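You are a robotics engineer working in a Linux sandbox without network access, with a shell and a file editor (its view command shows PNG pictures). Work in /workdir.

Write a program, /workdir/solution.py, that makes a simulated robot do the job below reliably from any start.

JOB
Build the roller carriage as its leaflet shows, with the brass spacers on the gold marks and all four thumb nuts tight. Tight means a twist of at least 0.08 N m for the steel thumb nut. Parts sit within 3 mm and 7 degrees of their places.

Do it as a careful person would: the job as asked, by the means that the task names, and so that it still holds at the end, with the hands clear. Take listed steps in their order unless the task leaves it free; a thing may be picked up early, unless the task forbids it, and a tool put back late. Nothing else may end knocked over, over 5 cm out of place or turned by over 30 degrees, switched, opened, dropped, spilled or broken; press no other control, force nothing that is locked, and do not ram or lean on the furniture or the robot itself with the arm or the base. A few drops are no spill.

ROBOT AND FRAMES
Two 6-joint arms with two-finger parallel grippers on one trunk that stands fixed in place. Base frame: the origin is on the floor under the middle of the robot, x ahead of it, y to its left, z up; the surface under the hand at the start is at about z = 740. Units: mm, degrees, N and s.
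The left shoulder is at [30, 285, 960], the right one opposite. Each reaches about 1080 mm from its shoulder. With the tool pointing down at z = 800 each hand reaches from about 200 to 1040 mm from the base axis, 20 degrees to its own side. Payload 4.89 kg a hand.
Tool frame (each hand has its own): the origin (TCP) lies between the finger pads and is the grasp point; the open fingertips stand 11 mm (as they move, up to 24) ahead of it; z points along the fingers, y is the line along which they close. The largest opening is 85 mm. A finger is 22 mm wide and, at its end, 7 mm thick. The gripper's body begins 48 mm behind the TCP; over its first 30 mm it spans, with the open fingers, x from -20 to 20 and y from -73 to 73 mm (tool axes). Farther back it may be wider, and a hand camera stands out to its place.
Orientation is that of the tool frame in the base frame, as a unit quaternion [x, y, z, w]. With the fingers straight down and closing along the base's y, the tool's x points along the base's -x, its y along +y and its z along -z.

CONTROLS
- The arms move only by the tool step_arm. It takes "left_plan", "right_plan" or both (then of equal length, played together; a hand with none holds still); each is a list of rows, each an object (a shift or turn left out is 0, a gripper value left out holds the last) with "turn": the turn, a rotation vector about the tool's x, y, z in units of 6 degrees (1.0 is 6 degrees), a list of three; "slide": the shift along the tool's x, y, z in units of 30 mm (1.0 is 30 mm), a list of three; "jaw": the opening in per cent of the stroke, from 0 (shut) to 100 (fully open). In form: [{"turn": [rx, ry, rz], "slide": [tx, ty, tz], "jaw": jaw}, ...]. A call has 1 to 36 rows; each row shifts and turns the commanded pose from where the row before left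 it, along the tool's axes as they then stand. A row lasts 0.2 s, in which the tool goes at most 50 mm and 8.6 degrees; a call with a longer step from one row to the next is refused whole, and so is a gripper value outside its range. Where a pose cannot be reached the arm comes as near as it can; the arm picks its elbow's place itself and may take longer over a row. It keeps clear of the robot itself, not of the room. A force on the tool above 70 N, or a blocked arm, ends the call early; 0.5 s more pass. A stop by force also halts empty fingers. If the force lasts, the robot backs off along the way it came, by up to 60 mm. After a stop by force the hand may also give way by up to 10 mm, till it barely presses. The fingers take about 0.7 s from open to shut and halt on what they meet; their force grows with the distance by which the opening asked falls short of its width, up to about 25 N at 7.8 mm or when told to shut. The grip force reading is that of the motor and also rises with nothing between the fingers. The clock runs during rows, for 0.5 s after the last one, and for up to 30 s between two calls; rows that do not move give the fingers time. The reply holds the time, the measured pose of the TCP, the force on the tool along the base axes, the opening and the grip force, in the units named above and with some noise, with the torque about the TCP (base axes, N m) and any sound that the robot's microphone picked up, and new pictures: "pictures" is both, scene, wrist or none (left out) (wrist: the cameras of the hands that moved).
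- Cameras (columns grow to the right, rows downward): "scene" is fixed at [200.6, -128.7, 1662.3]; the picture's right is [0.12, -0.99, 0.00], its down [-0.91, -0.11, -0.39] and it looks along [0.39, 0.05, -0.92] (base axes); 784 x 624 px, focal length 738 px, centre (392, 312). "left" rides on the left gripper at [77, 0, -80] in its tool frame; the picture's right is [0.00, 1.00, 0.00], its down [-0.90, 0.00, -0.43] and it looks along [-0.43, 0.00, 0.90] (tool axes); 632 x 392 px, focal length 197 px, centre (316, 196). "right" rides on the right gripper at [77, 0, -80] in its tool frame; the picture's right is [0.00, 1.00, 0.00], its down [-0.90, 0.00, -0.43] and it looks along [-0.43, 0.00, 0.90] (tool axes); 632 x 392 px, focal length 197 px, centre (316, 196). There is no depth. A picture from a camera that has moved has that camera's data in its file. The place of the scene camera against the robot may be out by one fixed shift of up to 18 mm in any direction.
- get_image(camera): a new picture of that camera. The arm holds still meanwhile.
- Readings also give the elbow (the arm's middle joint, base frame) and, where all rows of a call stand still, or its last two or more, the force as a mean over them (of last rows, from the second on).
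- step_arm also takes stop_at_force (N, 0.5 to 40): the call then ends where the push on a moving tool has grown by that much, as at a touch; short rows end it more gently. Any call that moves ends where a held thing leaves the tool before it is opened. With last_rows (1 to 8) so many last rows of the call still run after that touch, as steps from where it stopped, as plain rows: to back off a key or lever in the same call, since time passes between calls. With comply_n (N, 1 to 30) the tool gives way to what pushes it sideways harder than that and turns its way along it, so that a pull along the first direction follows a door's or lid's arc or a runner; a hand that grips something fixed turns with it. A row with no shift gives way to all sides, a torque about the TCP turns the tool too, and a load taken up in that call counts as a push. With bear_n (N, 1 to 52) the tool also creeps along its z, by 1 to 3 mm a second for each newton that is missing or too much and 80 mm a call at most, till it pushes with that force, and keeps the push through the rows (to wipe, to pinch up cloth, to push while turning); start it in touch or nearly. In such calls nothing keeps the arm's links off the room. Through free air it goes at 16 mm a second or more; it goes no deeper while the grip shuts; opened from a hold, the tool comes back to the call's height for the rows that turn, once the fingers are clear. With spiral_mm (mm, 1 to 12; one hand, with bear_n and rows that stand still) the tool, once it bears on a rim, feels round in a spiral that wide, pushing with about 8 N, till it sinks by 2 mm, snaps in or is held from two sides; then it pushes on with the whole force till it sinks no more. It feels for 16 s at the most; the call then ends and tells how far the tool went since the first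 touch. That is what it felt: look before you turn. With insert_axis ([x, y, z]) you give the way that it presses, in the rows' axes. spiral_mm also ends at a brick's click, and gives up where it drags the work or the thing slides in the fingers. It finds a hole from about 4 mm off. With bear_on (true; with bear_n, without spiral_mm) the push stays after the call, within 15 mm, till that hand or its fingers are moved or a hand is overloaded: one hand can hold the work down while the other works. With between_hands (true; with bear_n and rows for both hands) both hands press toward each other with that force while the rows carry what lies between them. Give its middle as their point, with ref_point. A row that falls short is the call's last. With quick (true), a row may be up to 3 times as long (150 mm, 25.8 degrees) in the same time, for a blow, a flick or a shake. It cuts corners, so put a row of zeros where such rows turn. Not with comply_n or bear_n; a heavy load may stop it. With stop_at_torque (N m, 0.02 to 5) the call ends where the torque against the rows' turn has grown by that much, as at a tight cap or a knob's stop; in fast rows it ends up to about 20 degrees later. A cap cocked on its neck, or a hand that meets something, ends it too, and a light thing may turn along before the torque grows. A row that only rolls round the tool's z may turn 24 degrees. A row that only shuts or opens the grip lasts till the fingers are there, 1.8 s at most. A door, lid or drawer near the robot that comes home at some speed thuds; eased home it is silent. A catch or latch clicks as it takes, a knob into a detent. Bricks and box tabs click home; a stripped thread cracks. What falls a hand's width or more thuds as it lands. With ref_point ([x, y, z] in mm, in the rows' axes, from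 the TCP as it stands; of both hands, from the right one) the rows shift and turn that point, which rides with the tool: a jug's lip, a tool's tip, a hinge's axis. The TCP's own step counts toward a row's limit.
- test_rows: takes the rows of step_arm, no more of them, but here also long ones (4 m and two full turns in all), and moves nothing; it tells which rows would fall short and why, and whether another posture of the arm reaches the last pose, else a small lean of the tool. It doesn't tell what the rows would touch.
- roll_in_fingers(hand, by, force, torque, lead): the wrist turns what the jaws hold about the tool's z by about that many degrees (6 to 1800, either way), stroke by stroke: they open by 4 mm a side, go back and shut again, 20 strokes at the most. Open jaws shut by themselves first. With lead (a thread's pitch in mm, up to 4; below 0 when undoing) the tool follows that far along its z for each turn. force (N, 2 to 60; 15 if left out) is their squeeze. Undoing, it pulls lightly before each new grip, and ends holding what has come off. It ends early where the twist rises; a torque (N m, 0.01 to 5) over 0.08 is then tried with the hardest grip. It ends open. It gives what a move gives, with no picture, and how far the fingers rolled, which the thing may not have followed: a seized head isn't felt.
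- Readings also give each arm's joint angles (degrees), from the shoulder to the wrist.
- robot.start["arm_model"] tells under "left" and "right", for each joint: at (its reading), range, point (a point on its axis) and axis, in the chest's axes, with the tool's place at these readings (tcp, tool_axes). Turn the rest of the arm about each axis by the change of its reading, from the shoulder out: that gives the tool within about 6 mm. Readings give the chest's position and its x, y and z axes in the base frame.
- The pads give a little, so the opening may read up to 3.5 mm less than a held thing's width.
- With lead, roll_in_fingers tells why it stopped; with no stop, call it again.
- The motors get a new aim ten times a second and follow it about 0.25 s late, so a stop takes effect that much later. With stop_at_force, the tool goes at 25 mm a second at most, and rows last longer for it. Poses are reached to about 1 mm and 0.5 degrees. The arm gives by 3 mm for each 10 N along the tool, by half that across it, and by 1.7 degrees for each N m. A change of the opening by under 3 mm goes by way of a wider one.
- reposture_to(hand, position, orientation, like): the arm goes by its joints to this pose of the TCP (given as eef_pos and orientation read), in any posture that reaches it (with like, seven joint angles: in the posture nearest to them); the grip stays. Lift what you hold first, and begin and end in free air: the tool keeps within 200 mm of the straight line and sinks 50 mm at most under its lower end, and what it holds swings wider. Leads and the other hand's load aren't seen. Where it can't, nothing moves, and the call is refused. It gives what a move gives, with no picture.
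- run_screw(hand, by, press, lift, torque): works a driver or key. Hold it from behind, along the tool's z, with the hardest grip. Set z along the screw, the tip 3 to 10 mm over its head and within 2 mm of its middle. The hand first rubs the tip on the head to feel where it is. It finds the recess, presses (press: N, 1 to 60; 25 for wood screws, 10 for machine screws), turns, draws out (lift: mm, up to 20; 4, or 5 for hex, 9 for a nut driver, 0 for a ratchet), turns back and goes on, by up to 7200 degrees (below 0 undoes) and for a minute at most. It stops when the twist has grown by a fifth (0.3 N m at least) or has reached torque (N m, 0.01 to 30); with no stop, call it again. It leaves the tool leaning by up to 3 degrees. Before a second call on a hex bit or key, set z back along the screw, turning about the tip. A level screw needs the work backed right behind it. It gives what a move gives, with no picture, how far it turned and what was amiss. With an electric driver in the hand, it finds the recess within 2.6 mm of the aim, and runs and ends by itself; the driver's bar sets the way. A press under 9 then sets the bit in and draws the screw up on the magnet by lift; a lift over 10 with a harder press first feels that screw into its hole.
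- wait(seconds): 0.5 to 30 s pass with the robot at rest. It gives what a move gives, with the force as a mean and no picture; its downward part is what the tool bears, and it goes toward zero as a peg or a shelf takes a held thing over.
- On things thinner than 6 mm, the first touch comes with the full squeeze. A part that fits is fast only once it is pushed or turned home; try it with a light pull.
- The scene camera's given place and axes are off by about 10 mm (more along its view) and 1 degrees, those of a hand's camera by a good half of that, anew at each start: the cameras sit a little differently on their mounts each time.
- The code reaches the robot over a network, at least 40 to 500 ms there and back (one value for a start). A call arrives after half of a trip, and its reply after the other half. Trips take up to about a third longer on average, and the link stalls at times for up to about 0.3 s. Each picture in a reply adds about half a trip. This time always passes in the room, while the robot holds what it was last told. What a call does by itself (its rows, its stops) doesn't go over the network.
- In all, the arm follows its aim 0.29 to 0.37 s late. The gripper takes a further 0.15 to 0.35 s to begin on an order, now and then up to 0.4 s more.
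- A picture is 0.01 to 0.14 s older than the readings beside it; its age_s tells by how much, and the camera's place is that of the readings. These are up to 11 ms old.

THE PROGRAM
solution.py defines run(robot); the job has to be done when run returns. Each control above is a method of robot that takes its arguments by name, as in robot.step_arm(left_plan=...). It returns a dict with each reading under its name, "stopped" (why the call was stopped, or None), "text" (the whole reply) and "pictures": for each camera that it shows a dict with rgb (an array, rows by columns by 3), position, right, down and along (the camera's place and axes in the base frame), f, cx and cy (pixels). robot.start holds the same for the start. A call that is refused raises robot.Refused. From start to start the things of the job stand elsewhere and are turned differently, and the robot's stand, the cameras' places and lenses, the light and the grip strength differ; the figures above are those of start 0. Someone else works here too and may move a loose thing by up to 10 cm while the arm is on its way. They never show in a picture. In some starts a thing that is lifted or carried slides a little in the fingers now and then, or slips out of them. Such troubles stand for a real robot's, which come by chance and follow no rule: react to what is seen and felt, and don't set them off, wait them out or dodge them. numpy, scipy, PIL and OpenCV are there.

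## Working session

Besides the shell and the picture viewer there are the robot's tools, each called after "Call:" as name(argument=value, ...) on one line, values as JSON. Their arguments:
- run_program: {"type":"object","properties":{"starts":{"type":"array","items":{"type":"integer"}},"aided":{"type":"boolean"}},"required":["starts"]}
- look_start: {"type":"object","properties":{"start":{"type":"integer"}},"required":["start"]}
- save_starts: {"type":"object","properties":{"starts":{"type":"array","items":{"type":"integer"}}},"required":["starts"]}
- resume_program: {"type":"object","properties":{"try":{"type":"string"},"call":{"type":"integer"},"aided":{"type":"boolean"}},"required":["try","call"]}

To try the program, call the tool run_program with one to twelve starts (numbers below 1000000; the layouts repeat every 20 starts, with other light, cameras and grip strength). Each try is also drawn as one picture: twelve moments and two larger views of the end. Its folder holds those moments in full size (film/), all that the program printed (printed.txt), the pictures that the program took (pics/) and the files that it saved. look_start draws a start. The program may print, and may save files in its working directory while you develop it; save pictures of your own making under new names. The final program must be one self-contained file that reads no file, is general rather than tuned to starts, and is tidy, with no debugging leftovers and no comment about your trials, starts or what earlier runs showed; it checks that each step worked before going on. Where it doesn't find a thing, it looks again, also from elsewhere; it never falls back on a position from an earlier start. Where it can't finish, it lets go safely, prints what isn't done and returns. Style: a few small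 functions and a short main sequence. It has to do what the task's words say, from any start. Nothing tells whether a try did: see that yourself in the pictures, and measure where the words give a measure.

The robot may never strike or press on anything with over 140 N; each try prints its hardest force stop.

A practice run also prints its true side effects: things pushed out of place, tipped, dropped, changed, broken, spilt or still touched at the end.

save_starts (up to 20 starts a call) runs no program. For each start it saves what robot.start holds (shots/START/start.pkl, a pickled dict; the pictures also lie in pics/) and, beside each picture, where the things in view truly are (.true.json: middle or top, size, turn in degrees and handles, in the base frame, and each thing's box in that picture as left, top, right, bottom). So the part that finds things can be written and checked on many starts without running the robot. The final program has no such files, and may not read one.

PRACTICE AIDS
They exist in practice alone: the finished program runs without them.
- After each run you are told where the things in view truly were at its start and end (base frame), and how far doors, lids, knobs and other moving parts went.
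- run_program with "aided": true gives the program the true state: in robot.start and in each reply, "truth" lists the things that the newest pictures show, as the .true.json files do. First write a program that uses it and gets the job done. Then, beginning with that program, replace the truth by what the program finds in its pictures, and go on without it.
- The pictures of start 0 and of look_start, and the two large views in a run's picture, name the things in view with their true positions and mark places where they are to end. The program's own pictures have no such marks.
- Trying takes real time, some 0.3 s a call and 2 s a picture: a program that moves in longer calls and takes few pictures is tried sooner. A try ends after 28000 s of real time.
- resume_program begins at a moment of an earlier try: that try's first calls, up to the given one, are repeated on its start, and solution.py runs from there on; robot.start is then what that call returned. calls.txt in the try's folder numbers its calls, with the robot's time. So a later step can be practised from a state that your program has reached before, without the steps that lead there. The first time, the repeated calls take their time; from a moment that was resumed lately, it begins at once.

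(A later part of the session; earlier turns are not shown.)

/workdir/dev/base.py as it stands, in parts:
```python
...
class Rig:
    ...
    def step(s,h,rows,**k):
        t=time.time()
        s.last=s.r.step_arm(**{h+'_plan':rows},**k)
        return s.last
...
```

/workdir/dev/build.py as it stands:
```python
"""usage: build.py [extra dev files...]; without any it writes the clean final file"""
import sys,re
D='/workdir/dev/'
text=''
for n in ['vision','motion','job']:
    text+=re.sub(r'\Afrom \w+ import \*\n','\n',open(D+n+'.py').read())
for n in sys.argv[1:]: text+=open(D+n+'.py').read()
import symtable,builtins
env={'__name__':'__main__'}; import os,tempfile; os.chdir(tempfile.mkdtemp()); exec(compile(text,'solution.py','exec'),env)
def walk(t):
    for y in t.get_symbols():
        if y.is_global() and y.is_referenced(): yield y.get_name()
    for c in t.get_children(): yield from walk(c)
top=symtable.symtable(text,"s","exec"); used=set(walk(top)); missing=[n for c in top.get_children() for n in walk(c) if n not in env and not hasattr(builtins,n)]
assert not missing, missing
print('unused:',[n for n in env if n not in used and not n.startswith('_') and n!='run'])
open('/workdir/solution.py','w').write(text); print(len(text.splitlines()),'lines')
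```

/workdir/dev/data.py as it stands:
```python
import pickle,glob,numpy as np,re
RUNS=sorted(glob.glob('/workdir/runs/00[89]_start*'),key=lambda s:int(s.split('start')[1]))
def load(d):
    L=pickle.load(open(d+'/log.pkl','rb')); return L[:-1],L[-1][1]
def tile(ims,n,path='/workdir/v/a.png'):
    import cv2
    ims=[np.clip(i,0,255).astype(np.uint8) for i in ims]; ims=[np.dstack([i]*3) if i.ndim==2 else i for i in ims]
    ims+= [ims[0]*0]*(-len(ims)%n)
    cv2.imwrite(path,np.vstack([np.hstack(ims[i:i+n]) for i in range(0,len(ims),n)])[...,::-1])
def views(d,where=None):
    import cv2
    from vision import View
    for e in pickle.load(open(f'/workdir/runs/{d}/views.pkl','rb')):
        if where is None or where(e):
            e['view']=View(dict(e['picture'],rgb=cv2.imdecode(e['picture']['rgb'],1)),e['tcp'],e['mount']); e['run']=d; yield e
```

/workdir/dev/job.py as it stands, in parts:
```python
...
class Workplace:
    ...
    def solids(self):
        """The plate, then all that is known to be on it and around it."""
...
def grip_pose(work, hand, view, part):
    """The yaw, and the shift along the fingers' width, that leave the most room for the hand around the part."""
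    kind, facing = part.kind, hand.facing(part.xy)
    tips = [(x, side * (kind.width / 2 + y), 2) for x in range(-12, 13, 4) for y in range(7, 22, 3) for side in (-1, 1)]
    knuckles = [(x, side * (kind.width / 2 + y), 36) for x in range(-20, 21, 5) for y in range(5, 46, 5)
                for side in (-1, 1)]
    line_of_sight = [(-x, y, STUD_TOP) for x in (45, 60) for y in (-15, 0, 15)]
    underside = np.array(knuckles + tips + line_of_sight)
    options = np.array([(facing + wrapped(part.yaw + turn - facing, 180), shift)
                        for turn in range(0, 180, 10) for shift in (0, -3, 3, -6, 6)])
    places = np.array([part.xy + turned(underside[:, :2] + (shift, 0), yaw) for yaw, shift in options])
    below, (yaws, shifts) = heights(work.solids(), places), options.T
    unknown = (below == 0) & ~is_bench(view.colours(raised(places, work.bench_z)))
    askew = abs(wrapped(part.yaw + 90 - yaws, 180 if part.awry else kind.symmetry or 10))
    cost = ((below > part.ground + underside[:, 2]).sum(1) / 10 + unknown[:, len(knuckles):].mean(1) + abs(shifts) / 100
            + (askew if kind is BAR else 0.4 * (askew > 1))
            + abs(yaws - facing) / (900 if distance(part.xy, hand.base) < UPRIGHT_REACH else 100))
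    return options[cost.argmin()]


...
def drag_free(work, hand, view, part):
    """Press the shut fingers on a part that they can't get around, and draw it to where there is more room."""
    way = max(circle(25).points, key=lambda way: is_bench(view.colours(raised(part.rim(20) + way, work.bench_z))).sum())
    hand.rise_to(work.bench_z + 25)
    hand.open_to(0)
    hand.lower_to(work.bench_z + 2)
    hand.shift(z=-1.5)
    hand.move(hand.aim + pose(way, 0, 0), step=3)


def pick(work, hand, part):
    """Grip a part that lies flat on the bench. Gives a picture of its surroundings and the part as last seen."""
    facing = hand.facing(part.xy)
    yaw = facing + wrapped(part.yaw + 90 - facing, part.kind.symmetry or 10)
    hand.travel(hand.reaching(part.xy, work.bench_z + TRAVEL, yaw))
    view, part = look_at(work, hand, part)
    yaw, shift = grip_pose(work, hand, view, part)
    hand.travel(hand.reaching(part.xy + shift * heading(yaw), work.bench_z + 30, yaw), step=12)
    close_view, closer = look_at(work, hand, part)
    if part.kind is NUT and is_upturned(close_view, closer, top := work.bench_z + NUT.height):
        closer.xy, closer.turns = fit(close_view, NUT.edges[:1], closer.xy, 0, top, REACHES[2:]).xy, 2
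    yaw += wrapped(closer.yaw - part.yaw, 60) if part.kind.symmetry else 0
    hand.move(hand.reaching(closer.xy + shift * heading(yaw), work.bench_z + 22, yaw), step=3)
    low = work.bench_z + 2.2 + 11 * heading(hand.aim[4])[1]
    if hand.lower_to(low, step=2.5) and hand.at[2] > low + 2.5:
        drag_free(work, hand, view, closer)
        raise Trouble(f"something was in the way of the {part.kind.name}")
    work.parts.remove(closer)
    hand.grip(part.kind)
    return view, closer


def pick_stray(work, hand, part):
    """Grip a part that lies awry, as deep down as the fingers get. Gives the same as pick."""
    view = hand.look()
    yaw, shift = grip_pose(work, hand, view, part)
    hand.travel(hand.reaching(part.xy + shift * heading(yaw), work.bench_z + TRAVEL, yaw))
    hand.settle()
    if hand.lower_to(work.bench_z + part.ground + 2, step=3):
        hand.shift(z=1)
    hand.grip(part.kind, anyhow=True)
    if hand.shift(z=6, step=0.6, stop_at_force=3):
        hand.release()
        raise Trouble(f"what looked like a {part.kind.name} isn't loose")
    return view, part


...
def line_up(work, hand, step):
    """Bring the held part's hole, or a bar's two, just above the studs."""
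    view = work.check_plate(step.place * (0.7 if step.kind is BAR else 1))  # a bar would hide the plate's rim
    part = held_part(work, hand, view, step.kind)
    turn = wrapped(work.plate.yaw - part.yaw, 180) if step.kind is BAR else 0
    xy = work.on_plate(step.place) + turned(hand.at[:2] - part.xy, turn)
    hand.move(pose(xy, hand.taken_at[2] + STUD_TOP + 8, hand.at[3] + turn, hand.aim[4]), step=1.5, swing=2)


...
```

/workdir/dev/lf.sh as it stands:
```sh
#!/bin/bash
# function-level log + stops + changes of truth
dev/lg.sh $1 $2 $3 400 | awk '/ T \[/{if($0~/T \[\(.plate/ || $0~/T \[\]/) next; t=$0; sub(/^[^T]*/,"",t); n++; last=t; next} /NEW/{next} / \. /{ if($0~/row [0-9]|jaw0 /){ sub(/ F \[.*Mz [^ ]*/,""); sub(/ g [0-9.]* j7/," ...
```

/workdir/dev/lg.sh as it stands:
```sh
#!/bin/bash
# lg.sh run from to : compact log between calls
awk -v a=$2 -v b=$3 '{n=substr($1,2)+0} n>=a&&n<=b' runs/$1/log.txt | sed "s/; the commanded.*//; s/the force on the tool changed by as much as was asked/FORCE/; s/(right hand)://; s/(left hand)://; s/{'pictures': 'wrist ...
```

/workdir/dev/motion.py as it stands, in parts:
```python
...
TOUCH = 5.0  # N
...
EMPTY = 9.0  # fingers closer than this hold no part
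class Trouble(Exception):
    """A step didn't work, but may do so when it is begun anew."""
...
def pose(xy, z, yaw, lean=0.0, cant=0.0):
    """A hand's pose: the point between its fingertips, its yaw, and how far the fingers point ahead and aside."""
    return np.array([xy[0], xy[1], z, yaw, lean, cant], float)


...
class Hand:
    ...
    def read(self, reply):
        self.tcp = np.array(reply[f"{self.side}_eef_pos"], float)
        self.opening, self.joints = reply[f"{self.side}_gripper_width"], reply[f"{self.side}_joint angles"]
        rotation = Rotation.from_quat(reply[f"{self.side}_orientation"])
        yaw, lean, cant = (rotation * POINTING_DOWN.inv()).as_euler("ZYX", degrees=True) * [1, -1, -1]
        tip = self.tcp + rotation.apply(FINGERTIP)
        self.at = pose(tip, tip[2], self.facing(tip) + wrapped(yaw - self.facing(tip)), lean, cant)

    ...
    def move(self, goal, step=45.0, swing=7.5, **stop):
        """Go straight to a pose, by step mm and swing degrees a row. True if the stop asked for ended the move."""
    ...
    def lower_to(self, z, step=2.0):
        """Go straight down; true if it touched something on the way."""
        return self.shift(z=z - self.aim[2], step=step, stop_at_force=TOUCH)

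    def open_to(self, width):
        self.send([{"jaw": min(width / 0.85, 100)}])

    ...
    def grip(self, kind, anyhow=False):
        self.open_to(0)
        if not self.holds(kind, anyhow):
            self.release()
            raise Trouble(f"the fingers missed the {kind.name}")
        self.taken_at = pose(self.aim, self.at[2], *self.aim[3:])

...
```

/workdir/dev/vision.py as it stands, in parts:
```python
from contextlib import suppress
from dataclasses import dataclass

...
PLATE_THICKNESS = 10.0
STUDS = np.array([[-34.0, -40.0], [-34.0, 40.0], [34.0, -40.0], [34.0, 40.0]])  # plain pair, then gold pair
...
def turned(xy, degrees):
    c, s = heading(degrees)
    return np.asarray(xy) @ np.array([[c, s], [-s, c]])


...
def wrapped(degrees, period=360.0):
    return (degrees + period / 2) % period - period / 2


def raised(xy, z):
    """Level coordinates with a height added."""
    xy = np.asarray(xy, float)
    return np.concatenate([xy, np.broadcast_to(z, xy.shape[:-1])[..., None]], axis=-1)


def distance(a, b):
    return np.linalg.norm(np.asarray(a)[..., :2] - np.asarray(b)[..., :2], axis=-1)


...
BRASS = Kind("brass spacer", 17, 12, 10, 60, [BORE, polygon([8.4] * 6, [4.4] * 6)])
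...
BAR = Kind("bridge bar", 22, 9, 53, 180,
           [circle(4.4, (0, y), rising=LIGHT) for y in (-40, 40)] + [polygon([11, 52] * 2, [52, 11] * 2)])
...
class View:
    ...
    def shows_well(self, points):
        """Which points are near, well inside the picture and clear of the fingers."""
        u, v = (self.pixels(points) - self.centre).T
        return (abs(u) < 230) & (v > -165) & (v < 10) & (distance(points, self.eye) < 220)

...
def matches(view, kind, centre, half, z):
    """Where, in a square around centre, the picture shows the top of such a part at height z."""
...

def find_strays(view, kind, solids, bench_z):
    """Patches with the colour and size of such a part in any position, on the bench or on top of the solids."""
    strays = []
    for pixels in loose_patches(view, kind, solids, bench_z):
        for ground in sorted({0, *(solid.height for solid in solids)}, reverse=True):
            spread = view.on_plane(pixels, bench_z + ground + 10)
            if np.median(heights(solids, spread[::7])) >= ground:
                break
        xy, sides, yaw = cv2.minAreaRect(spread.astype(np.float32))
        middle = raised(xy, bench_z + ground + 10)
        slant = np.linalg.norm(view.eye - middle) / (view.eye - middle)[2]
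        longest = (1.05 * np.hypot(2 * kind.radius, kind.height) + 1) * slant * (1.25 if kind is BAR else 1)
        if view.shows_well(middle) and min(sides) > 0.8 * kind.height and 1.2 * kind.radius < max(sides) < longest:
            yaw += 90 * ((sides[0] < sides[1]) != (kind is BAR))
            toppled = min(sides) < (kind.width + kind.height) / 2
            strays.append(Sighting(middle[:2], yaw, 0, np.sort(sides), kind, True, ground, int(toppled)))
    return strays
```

Call:
run_program(starts=[8,5], aided=true)

```text
start 8: the program ran to its end; ended at 1047 s after 530 calls; force stops 0; side effects: none; picture: runs/020_start8/film.png
truly, at the start (base frame, mm): black carriage plate middle [565.0, 145.0, 770.0], turned 43.0 degrees; round spacer middle [712.0, 123.0, 746.0], turned -40.0 degrees; white guide roller middle [396.0, 222.0, 746.0], turned 167.0 degrees; round spacer middle [700.0, 168.0, 746.0], turned 163.0 degrees; white guide roller middle [617.0, 306.0, 746.0], turned -28.0 degrees; brass spacer middle [526.0, 369.0, 746.0], turned 85.0 degrees; white guide roller middle [827.0, 129.0, 746.0], turned 106.0 degrees; brass spacer middle [582.0, 393.0, 746.0], turned -164.0 degrees; white guide roller middle [651.0, 259.0, 746.0], turned -35.0 degrees; orange bridge bar middle [390.0, 92.0, 744.0], turned 11.0 degrees; orange bridge bar middle [572.0, -3.0, 744.0], turned -54.0 degrees; steel thumb nut middle [702.0, 31.0, 747.0], turned -153.0 degrees; steel thumb nut middle [547.0, 293.0, 747.0], turned -127.0 degrees; steel thumb nut middle [458.0, 248.0, 747.0], turned 63.0 degrees; steel thumb nut middle [611.0, -114.0, 747.0], turned -13.0 degrees; flat spares box inner wall middle [756.0, -119.0, 741.0], turned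 to 0.0 degrees (shut 90.0, open 0.0)
truly, at the end (base frame, mm): black carriage plate middle [564.0, 144.0, 770.0], turned 43.0 degrees; white guide roller middle [566.0, 92.0, 768.0], turned 60.0 degrees; white guide roller middle [616.0, 138.0, 768.0], turned -65.0 degrees; white guide roller middle [562.0, 197.0, 768.0], turned 36.0 degrees; brass spacer middle [562.0, 197.0, 756.0], turned -108.0 degrees; white guide roller middle [512.0, 151.0, 768.0], turned -152.0 degrees; orange bridge bar middle [589.0, 167.0, 778.0], turned -137.0 degrees; orange bridge bar middle [539.0, 122.0, 778.0], turned 43.0 degrees; steel thumb nut middle [566.0, 92.0, 796.0], turned 119.0 degrees; steel thumb nut middle [616.0, 138.0, 796.0], turned -146.0 degrees; steel thumb nut middle [562.0, 197.0, 796.0], turned 41.0 degrees; steel thumb nut middle [512.0, 151.0, 796.0], turned 90.0 degrees
truly, parts that move: flat spares box inner wall turns from 90 (shut) to 0 (open) degrees: 0 at the start, 0 to 0 on the way, 0 at the end; flat spares box front wall turns from 90 (shut) to 0 (open) degrees: -0 at the start, -0 to -0 on the way, -0 at the end
STAGE 56 round spacer (0, 66) 0
Trying again: staged.
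Putting a fallen round spacer right.
STAGE 251 guide roller (62, 0) 0
Trying again: staged.
Putting a fallen guide roller right.
STAGE 310 bridge bar (0, 5) 0
Trying again: staged.
Putting a fallen bridge bar right.
STAGE 371 bridge bar (75, 0) 0
Trying again: staged.
Trying again: something was in the way of the bridge bar.
Trying again: the bridge bar isn't as it was seen before.
STAGE 479 thumb nut (34, 5) 0
Trying again: staged.
Putting a fallen thumb nut right.
calls 530 rt 1579

start 5: the program ran to its end; ended at 2024 s after 816 calls; force stops 0; side effects: none; picture: runs/020_start5/film.png
truly, at the start (base frame, mm): black carriage plate middle [755.0, -6.0, 770.0], turned 80.0 degrees; round spacer middle [478.0, 10.0, 746.0], turned 33.0 degrees; white guide roller middle [584.0, 86.0, 746.0], turned 78.0 degrees; round spacer middle [389.0, -16.0, 746.0], turned 25.0 degrees; white guide roller middle [487.0, 108.0, 746.0], turned -130.0 degrees; brass spacer middle [622.0, -242.0, 746.0], turned 84.0 degrees; white guide roller middle [556.0, -54.0, 746.0], turned -142.0 degrees; brass spacer middle [541.0, 30.0, 746.0], turned 108.0 degrees; white guide roller middle [676.0, -107.0, 746.0], turned 162.0 degrees; orange bridge bar middle [555.0, -141.0, 744.0], turned 27.0 degrees; orange bridge bar middle [723.0, -211.0, 744.0], turned -72.0 degrees; steel thumb nut middle [631.0, 207.0, 747.0], turned 93.0 degrees; steel thumb nut middle [615.0, 292.0, 747.0], turned 17.0 degrees; steel thumb nut middle [707.0, 122.0, 747.0], turned -74.0 degrees; steel thumb nut middle [911.0, -143.0, 747.0], turned -109.0 degrees; roller carriage leaflet middle [903.0, 189.0, 873.0], turned -50.0 degrees
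truly, at the end (base frame, mm): black carriage plate middle [753.0, -6.0, 770.0], turned 78.0 degrees; white guide roller middle [799.0, 19.0, 768.0], turned 28.0 degrees; white guide roller middle [785.0, -47.0, 768.0], turned 160.0 degrees; white guide roller middle [707.0, -32.0, 768.0], turned 87.0 degrees; brass spacer middle [736.0, 32.0, 756.0], turned 63.0 degrees; white guide roller middle [721.0, 35.0, 768.0], turned -136.0 degrees; orange bridge bar middle [747.0, -40.0, 778.0], turned -102.0 degrees; orange bridge bar middle [742.0, 69.0, 744.0], turned 79.0 degrees; steel thumb nut middle [799.0, 19.0, 796.0], turned 33.0 degrees; steel thumb nut middle [707.0, -31.0, 796.0], turned -56.0 degrees; steel thumb nut middle [785.0, -48.0, 796.0], turned -124.0 degrees; steel thumb nut middle [721.0, 35.0, 796.0], turned 10.0 degrees
truly, parts that move: flat spares box inner wall turns from 90 (shut) to 0 (open) degrees: 0 at the start, 0 to 0 on the way, 0 at the end; flat spares box right front ear turns from 90 (shut) to 0 (open) degrees: -0 at the start, -0 to -0 on the way, -0 at the end; flat spares box right side turns from 90 (shut) to 0 (open) degrees: -0 at the start, -0 to -0 on the way, -0 at the end; flat spares box left side turns from 90 (shut) to 0 (open) degrees: -0 at the start, -0 to -0 on the way, -0 at the end; flat spares box left front ear turns from 90 (shut) to 0 (open) degrees: -0 at the start, -0 to -0 on the way, -0 at the end
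Trying again: the round spacer isn't as it was seen before.
Trying again: the part has slipped out of the fingers.
Putting a fallen round spacer right.
STAGE 143 brass spacer (34, 24) 0
Trying again: staged.
FAILURE 284 no brass spacer is to be seen
STAGE 329 guide roller (-34, 18) 0
Trying again: staged.
Putting a fallen guide roller right.
STAGE 400 guide roller (0, -68) 0
Trying again: staged.
Putting a fallen guide roller right.
STAGE 459 bridge bar (0, 85) 0
Trying again: staged.
Putting a fallen bridge bar right.
STAGE 522 bridge bar (66, 5) 0
Trying again: staged.
Trying again: the fingers missed the bridge bar.
Trying again: the fingers missed the bridge bar.
Trying again: the fingers missed the bridge bar.
Trying again: the fingers missed the bridge bar.
FAILURE 588 5 tries with the bridge bar were in vain
STAGE 653 thumb nut (48, -10) 0
Trying again: staged.
Trying again: the fingers missed the thumb nut.
Trying again: the fingers missed the thumb nut.
Putting a fallen thumb nut right.
Trying again: the part has slipped out of the fingers.
Putting a fallen thumb nut right.
STAGE 765 thumb nut (0, 42) 0
Trying again: staged.
Putting a fallen thumb nut right.
calls 816 rt 2791
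```

```bash
cd /workdir; F='look_at \[\|STAGED\|staged\|> mount\|! set_right\|! mount\|slide_on\|free_spot\|> tip_over'; dev/lf.sh 020_start5 20 100 130 | grep -v "$F" | uniq | head -40; echo; dev/lf.sh 020_start5 143 290 130 | grep -v "$F" | uniq | head -30; echo; dev/lf.sh 020_start5 522 560 130 | grep -v "$F" | uniq; echo; dev/lf.sh 020_start5 653 712 130 | grep -v "$F" | uniq
```

```text
[20] . r 8r at [797.96 48.37 833.42 68.09 0.5 -14.08] w 0.2 j7 -48.5 right hand out of reach, approached as far as the arm can: ro
[25] < calibrate [[ -9.66 -41.48 -107.17 -0.55 -0.24 -0.05] 739.26 [754.72 -5.88] 79.56] 
[32] < locate <round spacer [478.29 9.88] yaw -0.0 sup 0.85 gr [-0.25 0.1 ]> 
      T [('space', [478, 10, 746], 33, 0)]
[36] < grip_pose [50. 0.] 
[39] ! look_at Trouble("the round spacer isn't as it was seen before")
[39] ! pick Trouble("the round spacer isn't as it was seen before")
[40] < locate <round spacer [388.55 -16.42] yaw 0.0 sup 0.86 gr [-0.1 0.11]> 
      T [('space', [389, -16, 746], 25, 0)]
[43] < grip_pose [120. 0.] 
      T [('space', [389, -16, 746], 25, 0)]
[49] . r jaw0 at [387.82 -16.25 742.3 119.9 0.2 -0.11] w 16.0 j7 -84.1 
      T [('space', [388, -17, 819], 24, 0)]
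[51] ! check_plate Trouble('the part has slipped out of the fingers')
[51] ! line_up Trouble('the part has slipped out of the fingers')
[52] . r 2r at [786.76 -46.59 814. -10.55 -0.34 0.03] w 0.0 j7 28.2 row 1 the held thing left the tool
      T [('space', [729, -37, 758], -114, 90)]
[55] < strays [<round spacer*~ [729.12 -37.79] yaw 58.6 gr [13.81 16.06] on 10>] 
[58] < strays [<round spacer*~ [729.36 -37.62] yaw 64.9 gr [13.29 16.01] on 10>] 
[58] < examine <round spacer*~ [729.36 -37.62] yaw 64.9 gr [13.29 16.01] on 10> 
[60] < grip_pose [-25.09 0. ] 
[64] . r jaw0 at [729.38 -37.29 750.9 -25.07 0.05 0.22] w 15.7 j7 44.8 
      T [('space', [729, -37, 763], -114, 90)]
      T [('space', [616, -16, 748], 171, 90)]
[73] . r jaw0 at [614.24 -21.68 745.63 -99.09 30.08 -0.09] w 15.8 j7 136.0 
      T [('space', [615, -19, 756], -172, 1)]
[78] < locate <round spacer [432.54 47.32] yaw 0.0 sup 0.73 gr [-0.36 0.25]> 
      T [('space', [432, 48, 746], 26, 0)]
[81] < grip_pose [50. 0.] 
      T [('space', [432, 48, 746], 26, 0)]
[87] . r jaw0 at [432.34 46.82 740.4 49.8 0.1 0.05] w 16.0 j7 -11.3 
      T [('space', [433, 47, 817], 27, 0)]
      T [('space', [789, -47, 818], -33, 0)]
      T [('space', [787, -47, 814], -33, 0)]
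[93] . r 27r {force': 5.0} at [787.04 -46.95 750.6 -10.44 0.12 0.1 ] w 16.0 j7 28.2 row 27 FORCE
      T [('space', [788, -47, 756], -33, 0)]
[98] < locate <round spacer [615.03 -19.26] yaw 0.0 sup 0.77 gr [-0.24 0.09]> 

      T [('space', [541, 30, 818], 108, 0)]
[143] STAGE brass spacer (34, 24) 0
[145] . r 24r {force': 5.0} at [736.97 32.38 751.2 -25.18 0.06 -0.25] w 16.7 j7 49.5 row 23 FORCE
[149] . r jaw0 at [736.68 32.13 811.4 -25.18 0.25 0.06] w 0.1 j7 49.6 
      T [('space', [736, 32, 756], 65, 0)]
[153] > is_seated [ brass spacer@[34. 40.]]
[159] . r 20r {force': 5.0} at [721.6 35.02 761.8 79.45 0.1 0.23] w 26.9 j7 -54.5 row 20 FORCE
      T [('space', [736, 32, 756], 65, 0)]
[159] < is_seated False 
      T [('nut', [615, 292, 747], 17, 0)]
[180] . r 5r at [ 599.77 279.73 1065.36 52.63 8.36 0.17] w 26.9 j7 -9.2 right hand out of reach, approached as far as the arm can:
[182] . l jaw0 at [ 340.1 419.5 1075.4 0. -0. -0. ] w 0.0 j7 -28.5 
[183] . l 15r at [ 793.05 20.75 1074.3 0. 0.11 0.11] w 0.0 j7 19.3 left hand out of reach, approached as far as the arm can: row 1
[190] . l 10r at [808.57 9.89 832.51 32.88 0.06 -14. ] w 0.0 j7 55.9 left hand out of reach, approached as far as the arm can: row
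      T [('space', [709, -32, 756], 46, 0)]
[199] < calibrate [[ -2.06 -37.39 -96.23 -0.1 -0.33 0.07] 740.24 [755.01 -5.74] 79.60] 
[205] . r 18r at [ 989.78 -67.68 1074.41 19.34 30.47 0.02] w 26.9 j7 -6.3 right hand out of reach, approached as far as the arm ca
[221] . r 19r at [1031.17 -268.1 1076.67 8.18 28.32 0.05] w 26.9 j7 -7.2 right hand out of reach, approached as far as the arm can
[222] . r 6r at [1040.39 -265.82 1060.19 8.36 28.89 0.26] w 26.9 j7 -7.1 right hand out of reach, approached as far as the arm can
[246] < strays [<brass spacer*~ [746.05 29.19] yaw 102.0 gr [12.87 28.52] on 10>] 
[255] . r 5r at [ 958.49 -120.17 1057.53 58.21 25.45 0.15] w 26.9 j7 -50.6 right hand out of reach, approached as far as the arm c
[276] . r 18r at [1013.96 -298.28 1074.75 41.19 28.73 -0.09] w 26.9 j7 -44.0 right hand out of reach, approached as far as the arm
[277] . r 6r at [1029.74 -295.17 1040.44 42.11 29.64 0.11] w 26.9 j7 -44.5 right hand out of reach, approached as far as the arm c
[279] . r 4r at [1029.86 -295.12 1040.73 42.14 29.6 0.23] w 26.9 j7 -44.5 right hand out of reach, approached as far as the arm ca
[280] . r 5r at [1034.78 -291.92 1031.62 42.76 30.03 0.57] w 26.9 j7 -44.7 right hand out of reach, approached as far as the arm c
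[282] . r 8r at [ 856.9 -49.19 1032.18 6.42 4.82 0.04] w 26.9 j7 10.0 right hand out of reach, approached as far as the arm can: r
[284] ! locate Failure('no brass spacer is to be seen')
[284] < locate <guide roller [487.72 107.01] yaw 0.0 sup 0.80 gr [-0.34 -0.09 -0.08]> 
      T [('rolle', [487, 108, 746], -130, 0)]
[288] < grip_pose [50. 0.] 

      T [('bar', [533, 17, 817], 178, 0)]
[522] STAGE bridge bar (66, 5) 0
[524] . r 24r {force': 5.0} at [761.19 60.25 801.6 19.11 0.02 -0.11] w 21.8 j7 6.2 row 6 FORCE
[528] . r jaw0 at [760.94 60.06 812.3 19.11 0.13 -0.09] w 0.0 j7 6.2 
      T [('bar', [741, 64, 750], 79, 33)]
[532] < strays [<bridge bar~ [740.32 62.93] yaw 78.9 gr [ 22.46 106.12] on 0>] 
[535] < strays [<bridge bar~ [741.84 63.74] yaw 78.7 gr [ 24.27 108.44] on 0>] 
[535] < examine <bridge bar~ [741.84 63.74] yaw 78.7 gr [ 24.27 108.44] on 0> 
[537] < grip_pose [-11.28 -6. ] 
[540] . r 24r {force': 5.0} at [735.69 65.44 790.2 -11.36 0.24 0.09] w 38.0 j7 37.9 row 10 FORCE
[542] . r jaw0 at [735.74 65.5 791.7 -11.36 0.14 0.22] w 0.0 j7 37.9 
[543] ! pick_stray Trouble('the fingers missed the bridge bar')
[547] < strays [<bridge bar~ [741.98 61.11] yaw 78.6 gr [ 23.19 107.71] on 0>] 
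[550] < strays [<bridge bar~ [742.32 63.69] yaw 79.2 gr [ 24.07 108.63] on 0>] 
[550] < examine <bridge bar~ [742.32 63.69] yaw 79.2 gr [ 24.07 108.63] on 0> 
[550] < locate <bridge bar~ [742.32 63.69] yaw 79.2 gr [ 24.07 108.63] on 0> 
[552] < grip_pose [-10.84 0. ] 
[555] . r 24r {force': 5.0} at [742.64 63.96 772.2 -10.78 -0.08 0.35] w 38.2 j7 37.0 row 17 FORCE
[557] . r jaw0 at [742.64 63.71 773.4 -10.78 -0.09 0.24] w 0.1 j7 37.0 
[558] ! pick_stray Trouble('the fingers missed the bridge bar')

      T [('nut', [911, -144, 820], -109, 0)]
[653] STAGE thumb nut (48, -10) 0
[655] . r 24r {force': 5.0} at [772.84 37.88 758.4 -55.95 0.1 -0.05] w 19.5 j7 79.5 row 22 FORCE
[659] . r jaw0 at [772.24 36.78 812.1 -55.79 0.1 -0.05] w 0.0 j7 79.4 
      T [('nut', [772, 39, 757], 169, 0)]
[663] < strays [<thumb nut*~ [768.53 31.39] yaw 48.4 gr [16.77 17.94] on 43>] 
      T [('bar', [747, -40, 778], -101, 0)]
[666] < strays [<thumb nut~ [772.42 39.01] yaw 78.2 gr [20.14 20.48] on 10>] 
[666] < examine <thumb nut~ [772.42 39.01] yaw 78.2 gr [20.14 20.48] on 10> 
      T [('bar', [747, -40, 778], -101, 0)]
[668] < grip_pose [78.19 6. ] 
[671] . r 21r {force': 5.0} at [773.8 45.2 772.6 78.39 -0. -0. ] w 36.0 j7 -54.3 row 17 FORCE
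[673] . r jaw0 at [773.73 45.11 772.7 78.39 -0.02 -0.16] w 0.1 j7 -54.4 
[674] ! pick_stray Trouble('the fingers missed the thumb nut')
[675] < locate <thumb nut [631.8 206.06] yaw 0.0 sup 0.59 gr [0.07 0.02]> 
      T [('bar', [742, 66, 749], 79, 28), ('nut', [631, 207, 747], 93, 0)]
[678] < grip_pose [50. 0.] 
      T [('nut', [631, 207, 747], 93, 0)]
[684] . r jaw0 at [630.52 205.76 741.9 50.05 -0.05 0.1 ] w 19.3 j7 -11.5 
      T [('nut', [631, 206, 821], 94, 0)]
      T [('nut', [826, -7, 908], 44, 0)]
      T [('rolle', [799, 19, 768], 28, 0), ('space', [799, 19, 756], 79, 0), ('nut', [800, 19, 821], 33, 0)]
      T [('rolle', [799, 19, 768], 28, 0), ('space', [799, 19, 756], 79, 0), ('nut', [798, 19, 817], 33, 0)]
[697] . r 16r {force': 5.0} at [797.85 19.2 789.1 -11.36 -0.11 0.01] w 19.3 j7 33.1 row 16 FORCE
      T [('rolle', [799, 19, 768], 28, 0), ('space', [799, 19, 756], 79, 0), ('nut', [799, 19, 796], 33, 0)]
[702] < strays [<thumb nut*~ [774.84 13.4 ] yaw 80.5 gr [16.42 16.48] on 43>] 
      T [('bar', [747, -40, 778], -101, 0)]
[705] < strays [<thumb nut*~ [771.34 35.8 ] yaw 124.5 gr [15.91 16.33] on 43>] 
[705] < examine <thumb nut*~ [771.34 35.8 ] yaw 124.5 gr [15.91 16.33] on 43> 
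[705] < locate <thumb nut*~ [771.34 35.8 ] yaw 124.5 gr [15.91 16.33] on 43> 
      T [('bar', [747, -40, 778], -101, 0)]
[707] < grip_pose [34.5 -6. ] 
[710] . r 10r {force': 5.0} at [766.75 32.59 802.2 34.55 -0.11 -0.03] w 36.7 j7 -11.1 row 6 FORCE
[712] . r jaw0 at [766.75 32.29 803.2 34.55 -0.11 -0.03] w 0.3 j7 -11.1 
```

```bash
cd /workdir && cat > dev/t20.py <<'E'
from data import *; from job import *; import sys,time
np.set_printoptions(suppress=True, precision=1, linewidth=220)
for r in sys.argv[1:]:
    for e in views(r,lambda e:e['mount'] is not None and e['taken_at'] is None and e['step'] and e['mounted']<4 and set(e['stack'])&{'examine','search','stray_on_plate','is_seated'}):
        v=e['view']; xy,yaw=e['plate']
        if not v.shows_well(raised(xy,750.)): continue
        T=[t for t in e['truth'] or [] if 'brass' in t['name'] and distance(t['centre'],xy)<80]
        print(r,e['call'],e['stack'][-3],[(turned(m.xy-xy,-yaw),round(float(m.support),2)) for m in matches(v,BRASS,xy,80,e['bench_z']+22) if m.support>.4],'T',[turned(t['centre'][:2]-xy,-yaw) for t in T])
E
python3 dev/t20.py 020_start5 019_start0 019_start1 020_start8 | sed 's/array//g'
```

```text
020_start5 28 <genexpr> [] T []
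020_start5 30 <genexpr> [] T []
020_start5 55 stray_on_plate [] T []
020_start5 58 stray_on_plate [] T []
020_start5 153 stray_on_plate [(([-34.5, -40.4]), 0.62), (([-34.2,  40.2]), 0.77), (([33.4, 24.3]), 0.84)] T [([ 33.4, -40.2]), ([33.6, 24.9])]
020_start5 158 is_seated [(([-34.4, -40.1]), 0.62), (([-34.1,  40. ]), 0.56), (([ 34.3, -40.1]), 0.52), (([33.8, 25. ]), 0.77)] T [([ 33.8, -40. ]), ([33.8, 25.1])]
020_start5 163 <genexpr> [(([-34.2, -40.8]), 0.52), (([-33.8,  40.1]), 0.63), (([ 26.5, -29.2]), 0.42), (([ 33.8, -40.1]), 0.47), (([34.2, 24.3]), 0.52)] T [([ 33.8, -40. ]), ([34. , 24.2])]
020_start5 167 <genexpr> [(([-34.7, -40.4]), 0.67), (([-34.3,  40. ]), 0.6), (([ 33.4, -40.3]), 0.43), (([33.7, 24.2]), 0.75)] T [([ 33.8, -40. ]), ([34. , 24.2])]
020_start5 229 search [(([-34.4, -39.5]), 0.66), (([-33.8,  40.6]), 0.76), (([33.5, 24.5]), 0.86)] T [([ 33.4, -39.6]), ([33.9, 24.5])]
020_start5 232 <genexpr> [(([-34.7, -39.6]), 0.65), (([-34.4,  40.7]), 0.63), (([ 33.5, -39.6]), 0.43), (([33.2, 24.3]), 0.8)] T [([ 33.3, -40. ]), ([33.8, 24.1])]
020_start5 236 <genexpr> [(([ 33.3, -39.9]), 0.59), (([33.3, 24.4]), 0.73)] T [([ 33.3, -40. ]), ([33.8, 24.1])]
020_start5 246 <genexpr> [(([ 25.9, -51.1]), 0.4), (([ 33.2, -40.5]), 0.59), (([33.3, 23.6]), 0.64)] T [([ 33.3, -40. ]), ([33.8, 24.1])]
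020_start5 249 locate [(([-34.3, -40.1]), 0.67), (([-34. ,  39.9]), 0.49), (([ 33.6, -40.1]), 0.6), (([33.6, 23.8]), 0.88), (([33.3, 42. ]), 0.46)] T [([ 33.3, -40. ]), ([33.8, 24.1])]
020_start5 284 search [(([-34.6, -39.7]), 0.61), (([-34.2,  40.3]), 0.71), (([33.3, 24.3]), 0.89)] T [([ 33.3, -40. ]), ([33.8, 24.1])]
019_start0 28 <genexpr> [(([-30.8, -94.2]), 0.49), (([ 92.2, -36.6]), 0.67)] T []
019_start0 51 stray_on_plate [(([-29.6, -98.6]), 0.51), (([-0.7,  0.4]), 0.69), (([ 35. , -41.4]), 0.42), (([35.8, 42.1]), 0.61), (([ 93.8, -39.1]), 0.65)] T []
019_start0 54 stray_on_plate [(([-29.5, -97.1]), 0.49), (([-0.8,  0.2]), 0.68)] T []
019_start0 143 stray_on_plate [(([-29.7, -98.4]), 0.5), (([-67.4,  10.1]), 0.62), (([-33.9, -39.4]), 0.58), (([ 35.5, -41.6]), 0.43), (([35.8, 42.4]), 0.61), (([ 93.8, -38.6]), 0.62)] T []
019_start0 186 stray_on_plate [(([-29.6, -98.8]), 0.5), (([-33.9, -40. ]), 0.52), (([-33.9,  39.8]), 0.59), (([ 35.5, -41.6]), 0.42), (([20.4, 22.8]), 0.86), (([35.9, 42. ]), 0.55), (([ 93.9, -39.1]), 0.58)] T [([20.4, 22.5])]
019_start0 189 stray_on_plate [(([-107.5,   38.5]), 0.66), (([-27.7, -96.3]), 0.5), (([-33.8, -40.2]), 0.51), (([-34.2,  39.6]), 0.49), (([20.1, 22.8]), 0.81), (([34.7, 42. ]), 0.5), (([ 93.4, -38.6]), 0.75)] T [([20.3, 22.6])]
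019_start0 257 stray_on_plate [(([-29.5, -98.9]), 0.5), (([-33.6, -39.9]), 0.6), (([-33.8,  39.6]), 0.62), (([  1.3, -10.8]), 0.83), (([ 34.8, -44.6]), 0.41), (([36., 42.]), 0.58), (([ 93.8, -39.4]), 0.66)] T [([ 33.8, -39.9]), ([  0.8, -10.2])]
019_start0 260 stray_on_plate [(([-29.6, -98.3]), 0.49), (([-34.2, -39.8]), 0.48), (([-34.3,  40.1]), 0.58), (([  0.7, -10.4]), 0.89)] T [([ 33.5, -39.8]), ([  0.5, -10.1])]
019_start0 275 <genexpr> [(([ -32.9, -104.2]), 0.47), (([-34.3, -39.7]), 0.5), (([ 90.6, -43.1]), 0.41)] T []
019_start1 28 <genexpr> [(([ 34.8, -41.5]), 0.42)] T []
019_start1 30 <genexpr> [] T []
019_start1 59 stray_on_plate [(([ 35.7, -42.1]), 0.5)] T []
019_start1 145 stray_on_plate [(([ 36. , -42.4]), 0.46), (([36.5, 42.5]), 0.43), (([-34. , -39.8]), 0.7), (([-36.1,  42.7]), 0.4)] T []
019_start1 150 is_seated [(([-33.9, -39.8]), 0.62)] T []
019_start1 159 <genexpr> [(([-34.2, -40. ]), 0.6)] T []
019_start1 161 <genexpr> [(([ 35.6, -42.9]), 0.43), (([-33.8, -39.9]), 0.56)] T []
019_start1 208 locate [(([-33.7, -39.2]), 0.59)] T []
019_start1 230 <genexpr> [(([-33.6, -39.8]), 0.56)] T []
019_start1 280 stray_on_plate [(([ 36.4, -42.6]), 0.52), (([36.5, 41.4]), 0.45), (([-33.4, -39.7]), 0.66), (([-33.5,  39.6]), 0.6)] T []
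019_start1 305 <genexpr> [(([ 44.4, -47.9]), 0.44), (([ 34.4, -40.6]), 0.53), (([-33.1, -40.5]), 0.55), (([-33.2,  38.5]), 0.45)] T [([ 33.6, -40.3])]
019_start1 330 <genexpr> [(([ 34.1, -40.3]), 0.51), (([-33.2, -40.7]), 0.55), (([-33.7,  38.8]), 0.5)] T [([ 33.6, -40.3])]
019_start1 353 stray_on_plate [(([ 34.1, -39.8]), 0.64), (([67.5, 26.9]), 0.42), (([35.4, 42.4]), 0.43), (([-33.5, -39.8]), 0.63), (([-33.7,  39.7]), 0.61)] T [([ 33.6, -40.3]), ([68.9, 28.3])]
019_start1 356 stray_on_plate [(([ 34.2, -40.2]), 0.61), (([72.2, 28.1]), 0.4), (([30.5, 41.3]), 0.44), (([-33.7, -40.1]), 0.59)] T [([ 33.3, -40.4]), ([68.7, 28.1])]
019_start1 380 <genexpr> [(([-33.7, -40.4]), 0.59), (([-34.2,  39.4]), 0.48)] T [([ 33.3, -40.4])]
019_start1 396 stray_on_plate [(([ 35.6, -41.9]), 0.5), (([-33.7, -39.5]), 0.6), (([-33.8,  39.8]), 0.54)] T [([ 33.3, -40.4])]
019_start1 428 <genexpr> [(([ 33.8, -40. ]), 0.68), (([-34.5,  39.7]), 0.54)] T [([ 33.2, -40.6])]
020_start8 28 <genexpr> [] T []
020_start8 66 stray_on_plate [(([-33.3, -40.2]), 0.67), (([ 2.9, 75.1]), 0.42)] T []
020_start8 69 stray_on_plate [(([-34.1, -40.1]), 0.6)] T []
020_start8 92 <genexpr> [(([-34.2, -39.8]), 0.51)] T []
020_start8 115 <genexpr> [(([-33.7, -39.5]), 0.66), (([-33.8,  40.5]), 0.54)] T []
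020_start8 117 <genexpr> [(([-33.9, -39.3]), 0.63), (([-33.7,  40.7]), 0.6)] T []
020_start8 158 <genexpr> [(([-33.9, -39.6]), 0.68), (([ 34.1, -40. ]), 0.59), (([-33.9,  40.4]), 0.59)] T [([ 34.3, -39.9])]
020_start8 160 <genexpr> [(([-34.1, -39.5]), 0.58), (([ 34.1, -39.8]), 0.55), (([-33.7,  40.5]), 0.62)] T [([ 34.3, -39.9])]
```

```bash
cd /workdir && python3 - <<'E'
def rep(a,b):
    global s
    assert s.count(a)==1,(s.count(a),a)
    s=s.replace(a,b)
p='dev/vision.py'; s=open(p).read()
rep('''def find_strays(view, kind, solids, bench_z):
''','''def find_on_gold(view, plate, bench_z):
    """Brass spacers that stand beside a stud on its gold mark, where their colour doesn't show."""
    studs = plate.xy + turned(STUDS[2:], plate.yaw)
    return [replace(seen, awry=True, ground=PLATE_THICKNESS)
            for seen in matches(view, BRASS, plate.xy, 80, bench_z + PLATE_THICKNESS + BRASS.height)
            if seen.support > 0.6 and 9 < distance(studs, seen.xy).min() < 25]


def find_strays(view, kind, solids, bench_z):
''')
rep("    strays = []\n","    strays = find_on_gold(view, solids[0], bench_z) if kind is BRASS else []\n")
rep("from dataclasses import dataclass","from dataclasses import dataclass, replace")
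open(p,'w').write(s)
p='dev/job.py'; s=open(p).read()
rep('''    options = np.array([(facing + wrapped(part.yaw + turn - facing, 180), shift)
                        for turn in range(0, 180, 10) for shift in (0, -3, 3, -6, 6)])
''','''    leeway = max(9, 0.6 * kind.radius) if part.awry else 6
    options = np.array([(facing + wrapped(part.yaw + turn - facing, 180), shift)
                        for turn in range(0, 180, 10) for shift in np.linspace(-leeway, leeway, 7)])
''')
rep("abs(shifts) / 100","0.06 * abs(shifts) / leeway")
rep('''    if hand.lower_to(work.bench_z + part.ground + 2, step=3):
        hand.shift(z=1)
    hand.grip(part.kind, anyhow=True)
''','''    if hand.lower_to(work.bench_z + part.ground + 2, step=3):
        hand.shift(z=1)
        hand.open_to(0)
        if hand.opening < EMPTY:
            drag_free(work, hand, view, part)
    hand.grip(part.kind, anyhow=True)
''')
rep('''    hand.move(hand.aim + pose(way, 0, 0), step=3)
''','''    hand.move(hand.aim + pose(way, 0, 0), step=3, stop_at_force=2 * TOUCH)
    raise Trouble(f"the {part.kind.name} had to be drawn clear")
''')
rep('''        raise Trouble(f"something was in the way of the {part.kind.name}")
''','')
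open(p,'w').write(s)
E
python3 dev/build.py hooks x_notight x_stage;  F='look_at \[\|STAGED\|staged\|> mount\|! set_right\|! mount\|slide_on\|free_spot\|> tip_over'; dev/lf.sh 020_start8 310 410 130 | grep -v "$F" | uniq; dev/lf.sh 020_start5 712 745 130 | grep -v "$F" | uniq
```

```text
unused: []
1181 lines
      T [('bar', [391, 92, 817], 11, 0)]
[310] STAGE bridge bar (0, 5) 0
[312] . r 24r {force': 5.0} at [562.64 149.34 774.1 22.96 -0.09 -0.14] w 22.1 j7 15.5 row 15 FORCE
[316] . r jaw0 at [562.19 149.05 812.2 22.96 0.02 -0.11] w 0.0 j7 15.5 
      T [('bar', [563, 142, 754], -62, 0)]
      T [('rolle', [618, 140, 768], -64, 0), ('space', [618, 140, 756], 44, 0)]
[320] < strays [<bridge bar~ [563.27 141.71] yaw 118.4 gr [ 27.17 106.99] on 10>] 
[323] < strays [<bridge bar~ [563.04 141.63] yaw 118.0 gr [ 25.32 106.21] on 10>] 
[323] < examine <bridge bar~ [563.04 141.63] yaw 118.0 gr [ 25.32 106.21] on 10> 
[325] < grip_pose [28.04 6. ] 
[329] . r jaw0 at [568.26 145.04 751.2 27.77 -0.14 0.08] w 22.2 j7 10.1 
      T [('bar', [562, 142, 760], -62, 0)]
      T [('bar', [403, 124, 745], -168, 0)]
[338] < locate <bridge bar [572.15 -2.79] yaw 126.3 sup 0.88 gr [-0.36 -0.32 0.29]> 
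      T [('bar', [572, -3, 744], -54, 0)]
[341] < grip_pose [36.32 0. ] 
      T [('bar', [572, -3, 744], -54, 0)]
[347] . r jaw0 at [571.89 -1.95 740.9 36.36 0.04 -0.11] w 22.0 j7 -8.8 
      T [('bar', [571, -2, 816], -53, 0)]
      T [('bar', [548, 129, 817], 43, 0)]
      T [('bar', [541, 123, 813], 43, 0)]
[353] . r 17r {force': 5.0} at [540.88 123.06 781.5 132.72 -0.05 -0.1 ] w 22.0 j7 -94.9 row 14 FORCE
[355] . r 7r {force': 5.0} at [541. 122.7 774.8 132.71 -0. -0. ] w 22.0 j7 -94.8 row 7 FORCE
      T [('bar', [541, 123, 779], 43, 0)]
[360] < locate <bridge bar [402.5 125. ] yaw 12.1 sup 0.82 gr [-0.21 -0.19 0.08]> 
      T [('bar', [403, 124, 744], -168, 0)]
[364] < grip_pose [102.29 0. ] 
      T [('bar', [403, 124, 744], -168, 0)]
[370] . r jaw0 at [402.99 124.37 741.3 102.34 0.16 0.02] w 21.9 j7 -56.5 
      T [('bar', [403, 124, 816], -168, 0)]
[371] STAGE bridge bar (75, 0) 0
[377] . r jaw0 at [621.28 196.47 811.6 132.61 -0.01 0.26] w 0.0 j7 -94.2 
      T [('bar', [622, 198, 744], -137, 0)]
      T [('rolle', [617, 139, 768], -64, 0), ('space', [617, 139, 756], 44, 0)]
[381] < strays [<bridge bar~ [620.93 197.05] yaw 42.3 gr [ 24.5 104.37] on 0>] 
      T [('rolle', [617, 139, 768], -64, 0), ('space', [617, 139, 756], 44, 0)]
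[384] < locate <bridge bar [621.47 197.62] yaw 42.5 sup 0.88 gr [-0.15 0.04 0.21]> 
      T [('bar', [622, 198, 744], -137, 0)]
[387] < grip_pose [132.66 0. ] 
      T [('bar', [622, 198, 744], -137, 0)]
[392] . r 8r {force': 5.0} at [622.66 196.91 748.5 132.35 -0.09 -0.21] w 37.8 j7 -93.9 row 8 FORCE
[392] > drag_free [ right <bridge bar [621.75 197.56] yaw 42.4 sup 0.78 gr [ 0.09 -0.03 0.24]>]
[394] . r jaw0 at [622.92 197.14 764.7 132.35 -0.15 -0.06] w 0.1 j7 -93.9 
[395] . r 12r {force': 5.0} at [622.08 197.26 748.8 132.35 -0.05 -0.1 ] w 0.1 j7 -93.9 row 11 FORCE
[397] ! pick Trouble('something was in the way of the bridge bar')
[398] < locate <bridge bar [621.75 197.56] yaw 42.4 sup 0.78 gr [ 0.09 -0.03 0.24]> 
      T [('bar', [622, 222, 744], -137, 0)]
[401] ! look_at Trouble("the bridge bar isn't as it was seen before")
[401] ! pick Trouble("the bridge bar isn't as it was seen before")
[401] < locate <bridge bar [621.5 222.23] yaw 42.5 sup 0.74 gr [-0.04 -0.37 0.26]> 
      T [('bar', [622, 222, 744], -137, 0)]
[404] < grip_pose [132.47 -3. ] 
      T [('bar', [622, 222, 744], -137, 0)]
[410] . r jaw0 at [623.62 220.54 741.6 132.35 -0.15 -0.06] w 22.1 j7 -92.7 
[712] . r jaw0 at [766.75 32.29 803.2 34.55 -0.11 -0.03] w 0.3 j7 -11.1 
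[713] ! pick_stray Trouble('the fingers missed the thumb nut')
[717] < strays [<thumb nut*~ [773.99 20.2 ] yaw 80.4 gr [16.51 17.3 ] on 34>] 
      T [('bar', [747, -40, 778], -101, 0)]
[720] < strays [<thumb nut~ [772.2 38.91] yaw 124.5 gr [20.18 20.34] on 10>] 
[720] < examine <thumb nut~ [772.2 38.91] yaw 124.5 gr [20.18 20.34] on 10> 
[720] < locate <thumb nut~ [772.2 38.91] yaw 124.5 gr [20.18 20.34] on 10> 
      T [('bar', [747, -40, 778], -101, 0)]
[722] < grip_pose [94.51 6. ] 
[725] . r 21r {force': 5.0} at [772.03 44.8 754.9 94.46 0.01 -0.16] w 35.9 j7 -70.4 row 21 FORCE
[727] . r jaw0 at [772.3 45.1 756. 94.46 -0. -0. ] w 19.2 j7 -70.4 
      T [('nut', [773, 39, 762], 170, 0)]
[730] . r 2r at [771.8 44.8 810.9 94.46 -0. -0. ] w 0.0 j7 -70.4 row 1 the held thing left the tool
[733] < strays [<thumb nut~ [762.02 30.11] yaw 90.1 gr [17.05 18.17] on 43>] 
      T [('bar', [747, -40, 778], -101, 0)]
[736] < strays [<thumb nut~ [766.03 37.67] yaw 167.8 gr [20.06 20.16] on 10>] 
[736] < examine <thumb nut~ [766.03 37.67] yaw 167.8 gr [20.06 20.16] on 10> 
      T [('bar', [747, -40, 778], -101, 0)]
[738] < grip_pose [-12.17 0. ] 
[742] . r jaw0 at [766.09 37.85 751.3 -12.17 0.01 0.11] w 19.9 j7 36.1 
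      T [('nut', [765, 38, 762], 170, 1)]
```

```bash
cd /workdir && python3 - <<'E'
def rep(a,b):
    global s
    assert s.count(a)==1,(s.count(a),a)
    s=s.replace(a,b)
p='dev/job.py'; s=open(p).read()
rep("turn = wrapped(work.plate.yaw - part.yaw, 180) if step.kind is BAR else 0","turn = wrapped(work.plate.yaw - part.yaw, step.kind.symmetry) if step.kind.symmetry else 0")
rep('''a bar's two, just above the studs."""''','''a bar's two, just above the studs, with the part square to the plate."""''')
open(p,'w').write(s)
E
python3 dev/build.py hooks x_notight
```

```text
unused: []
1146 lines
```

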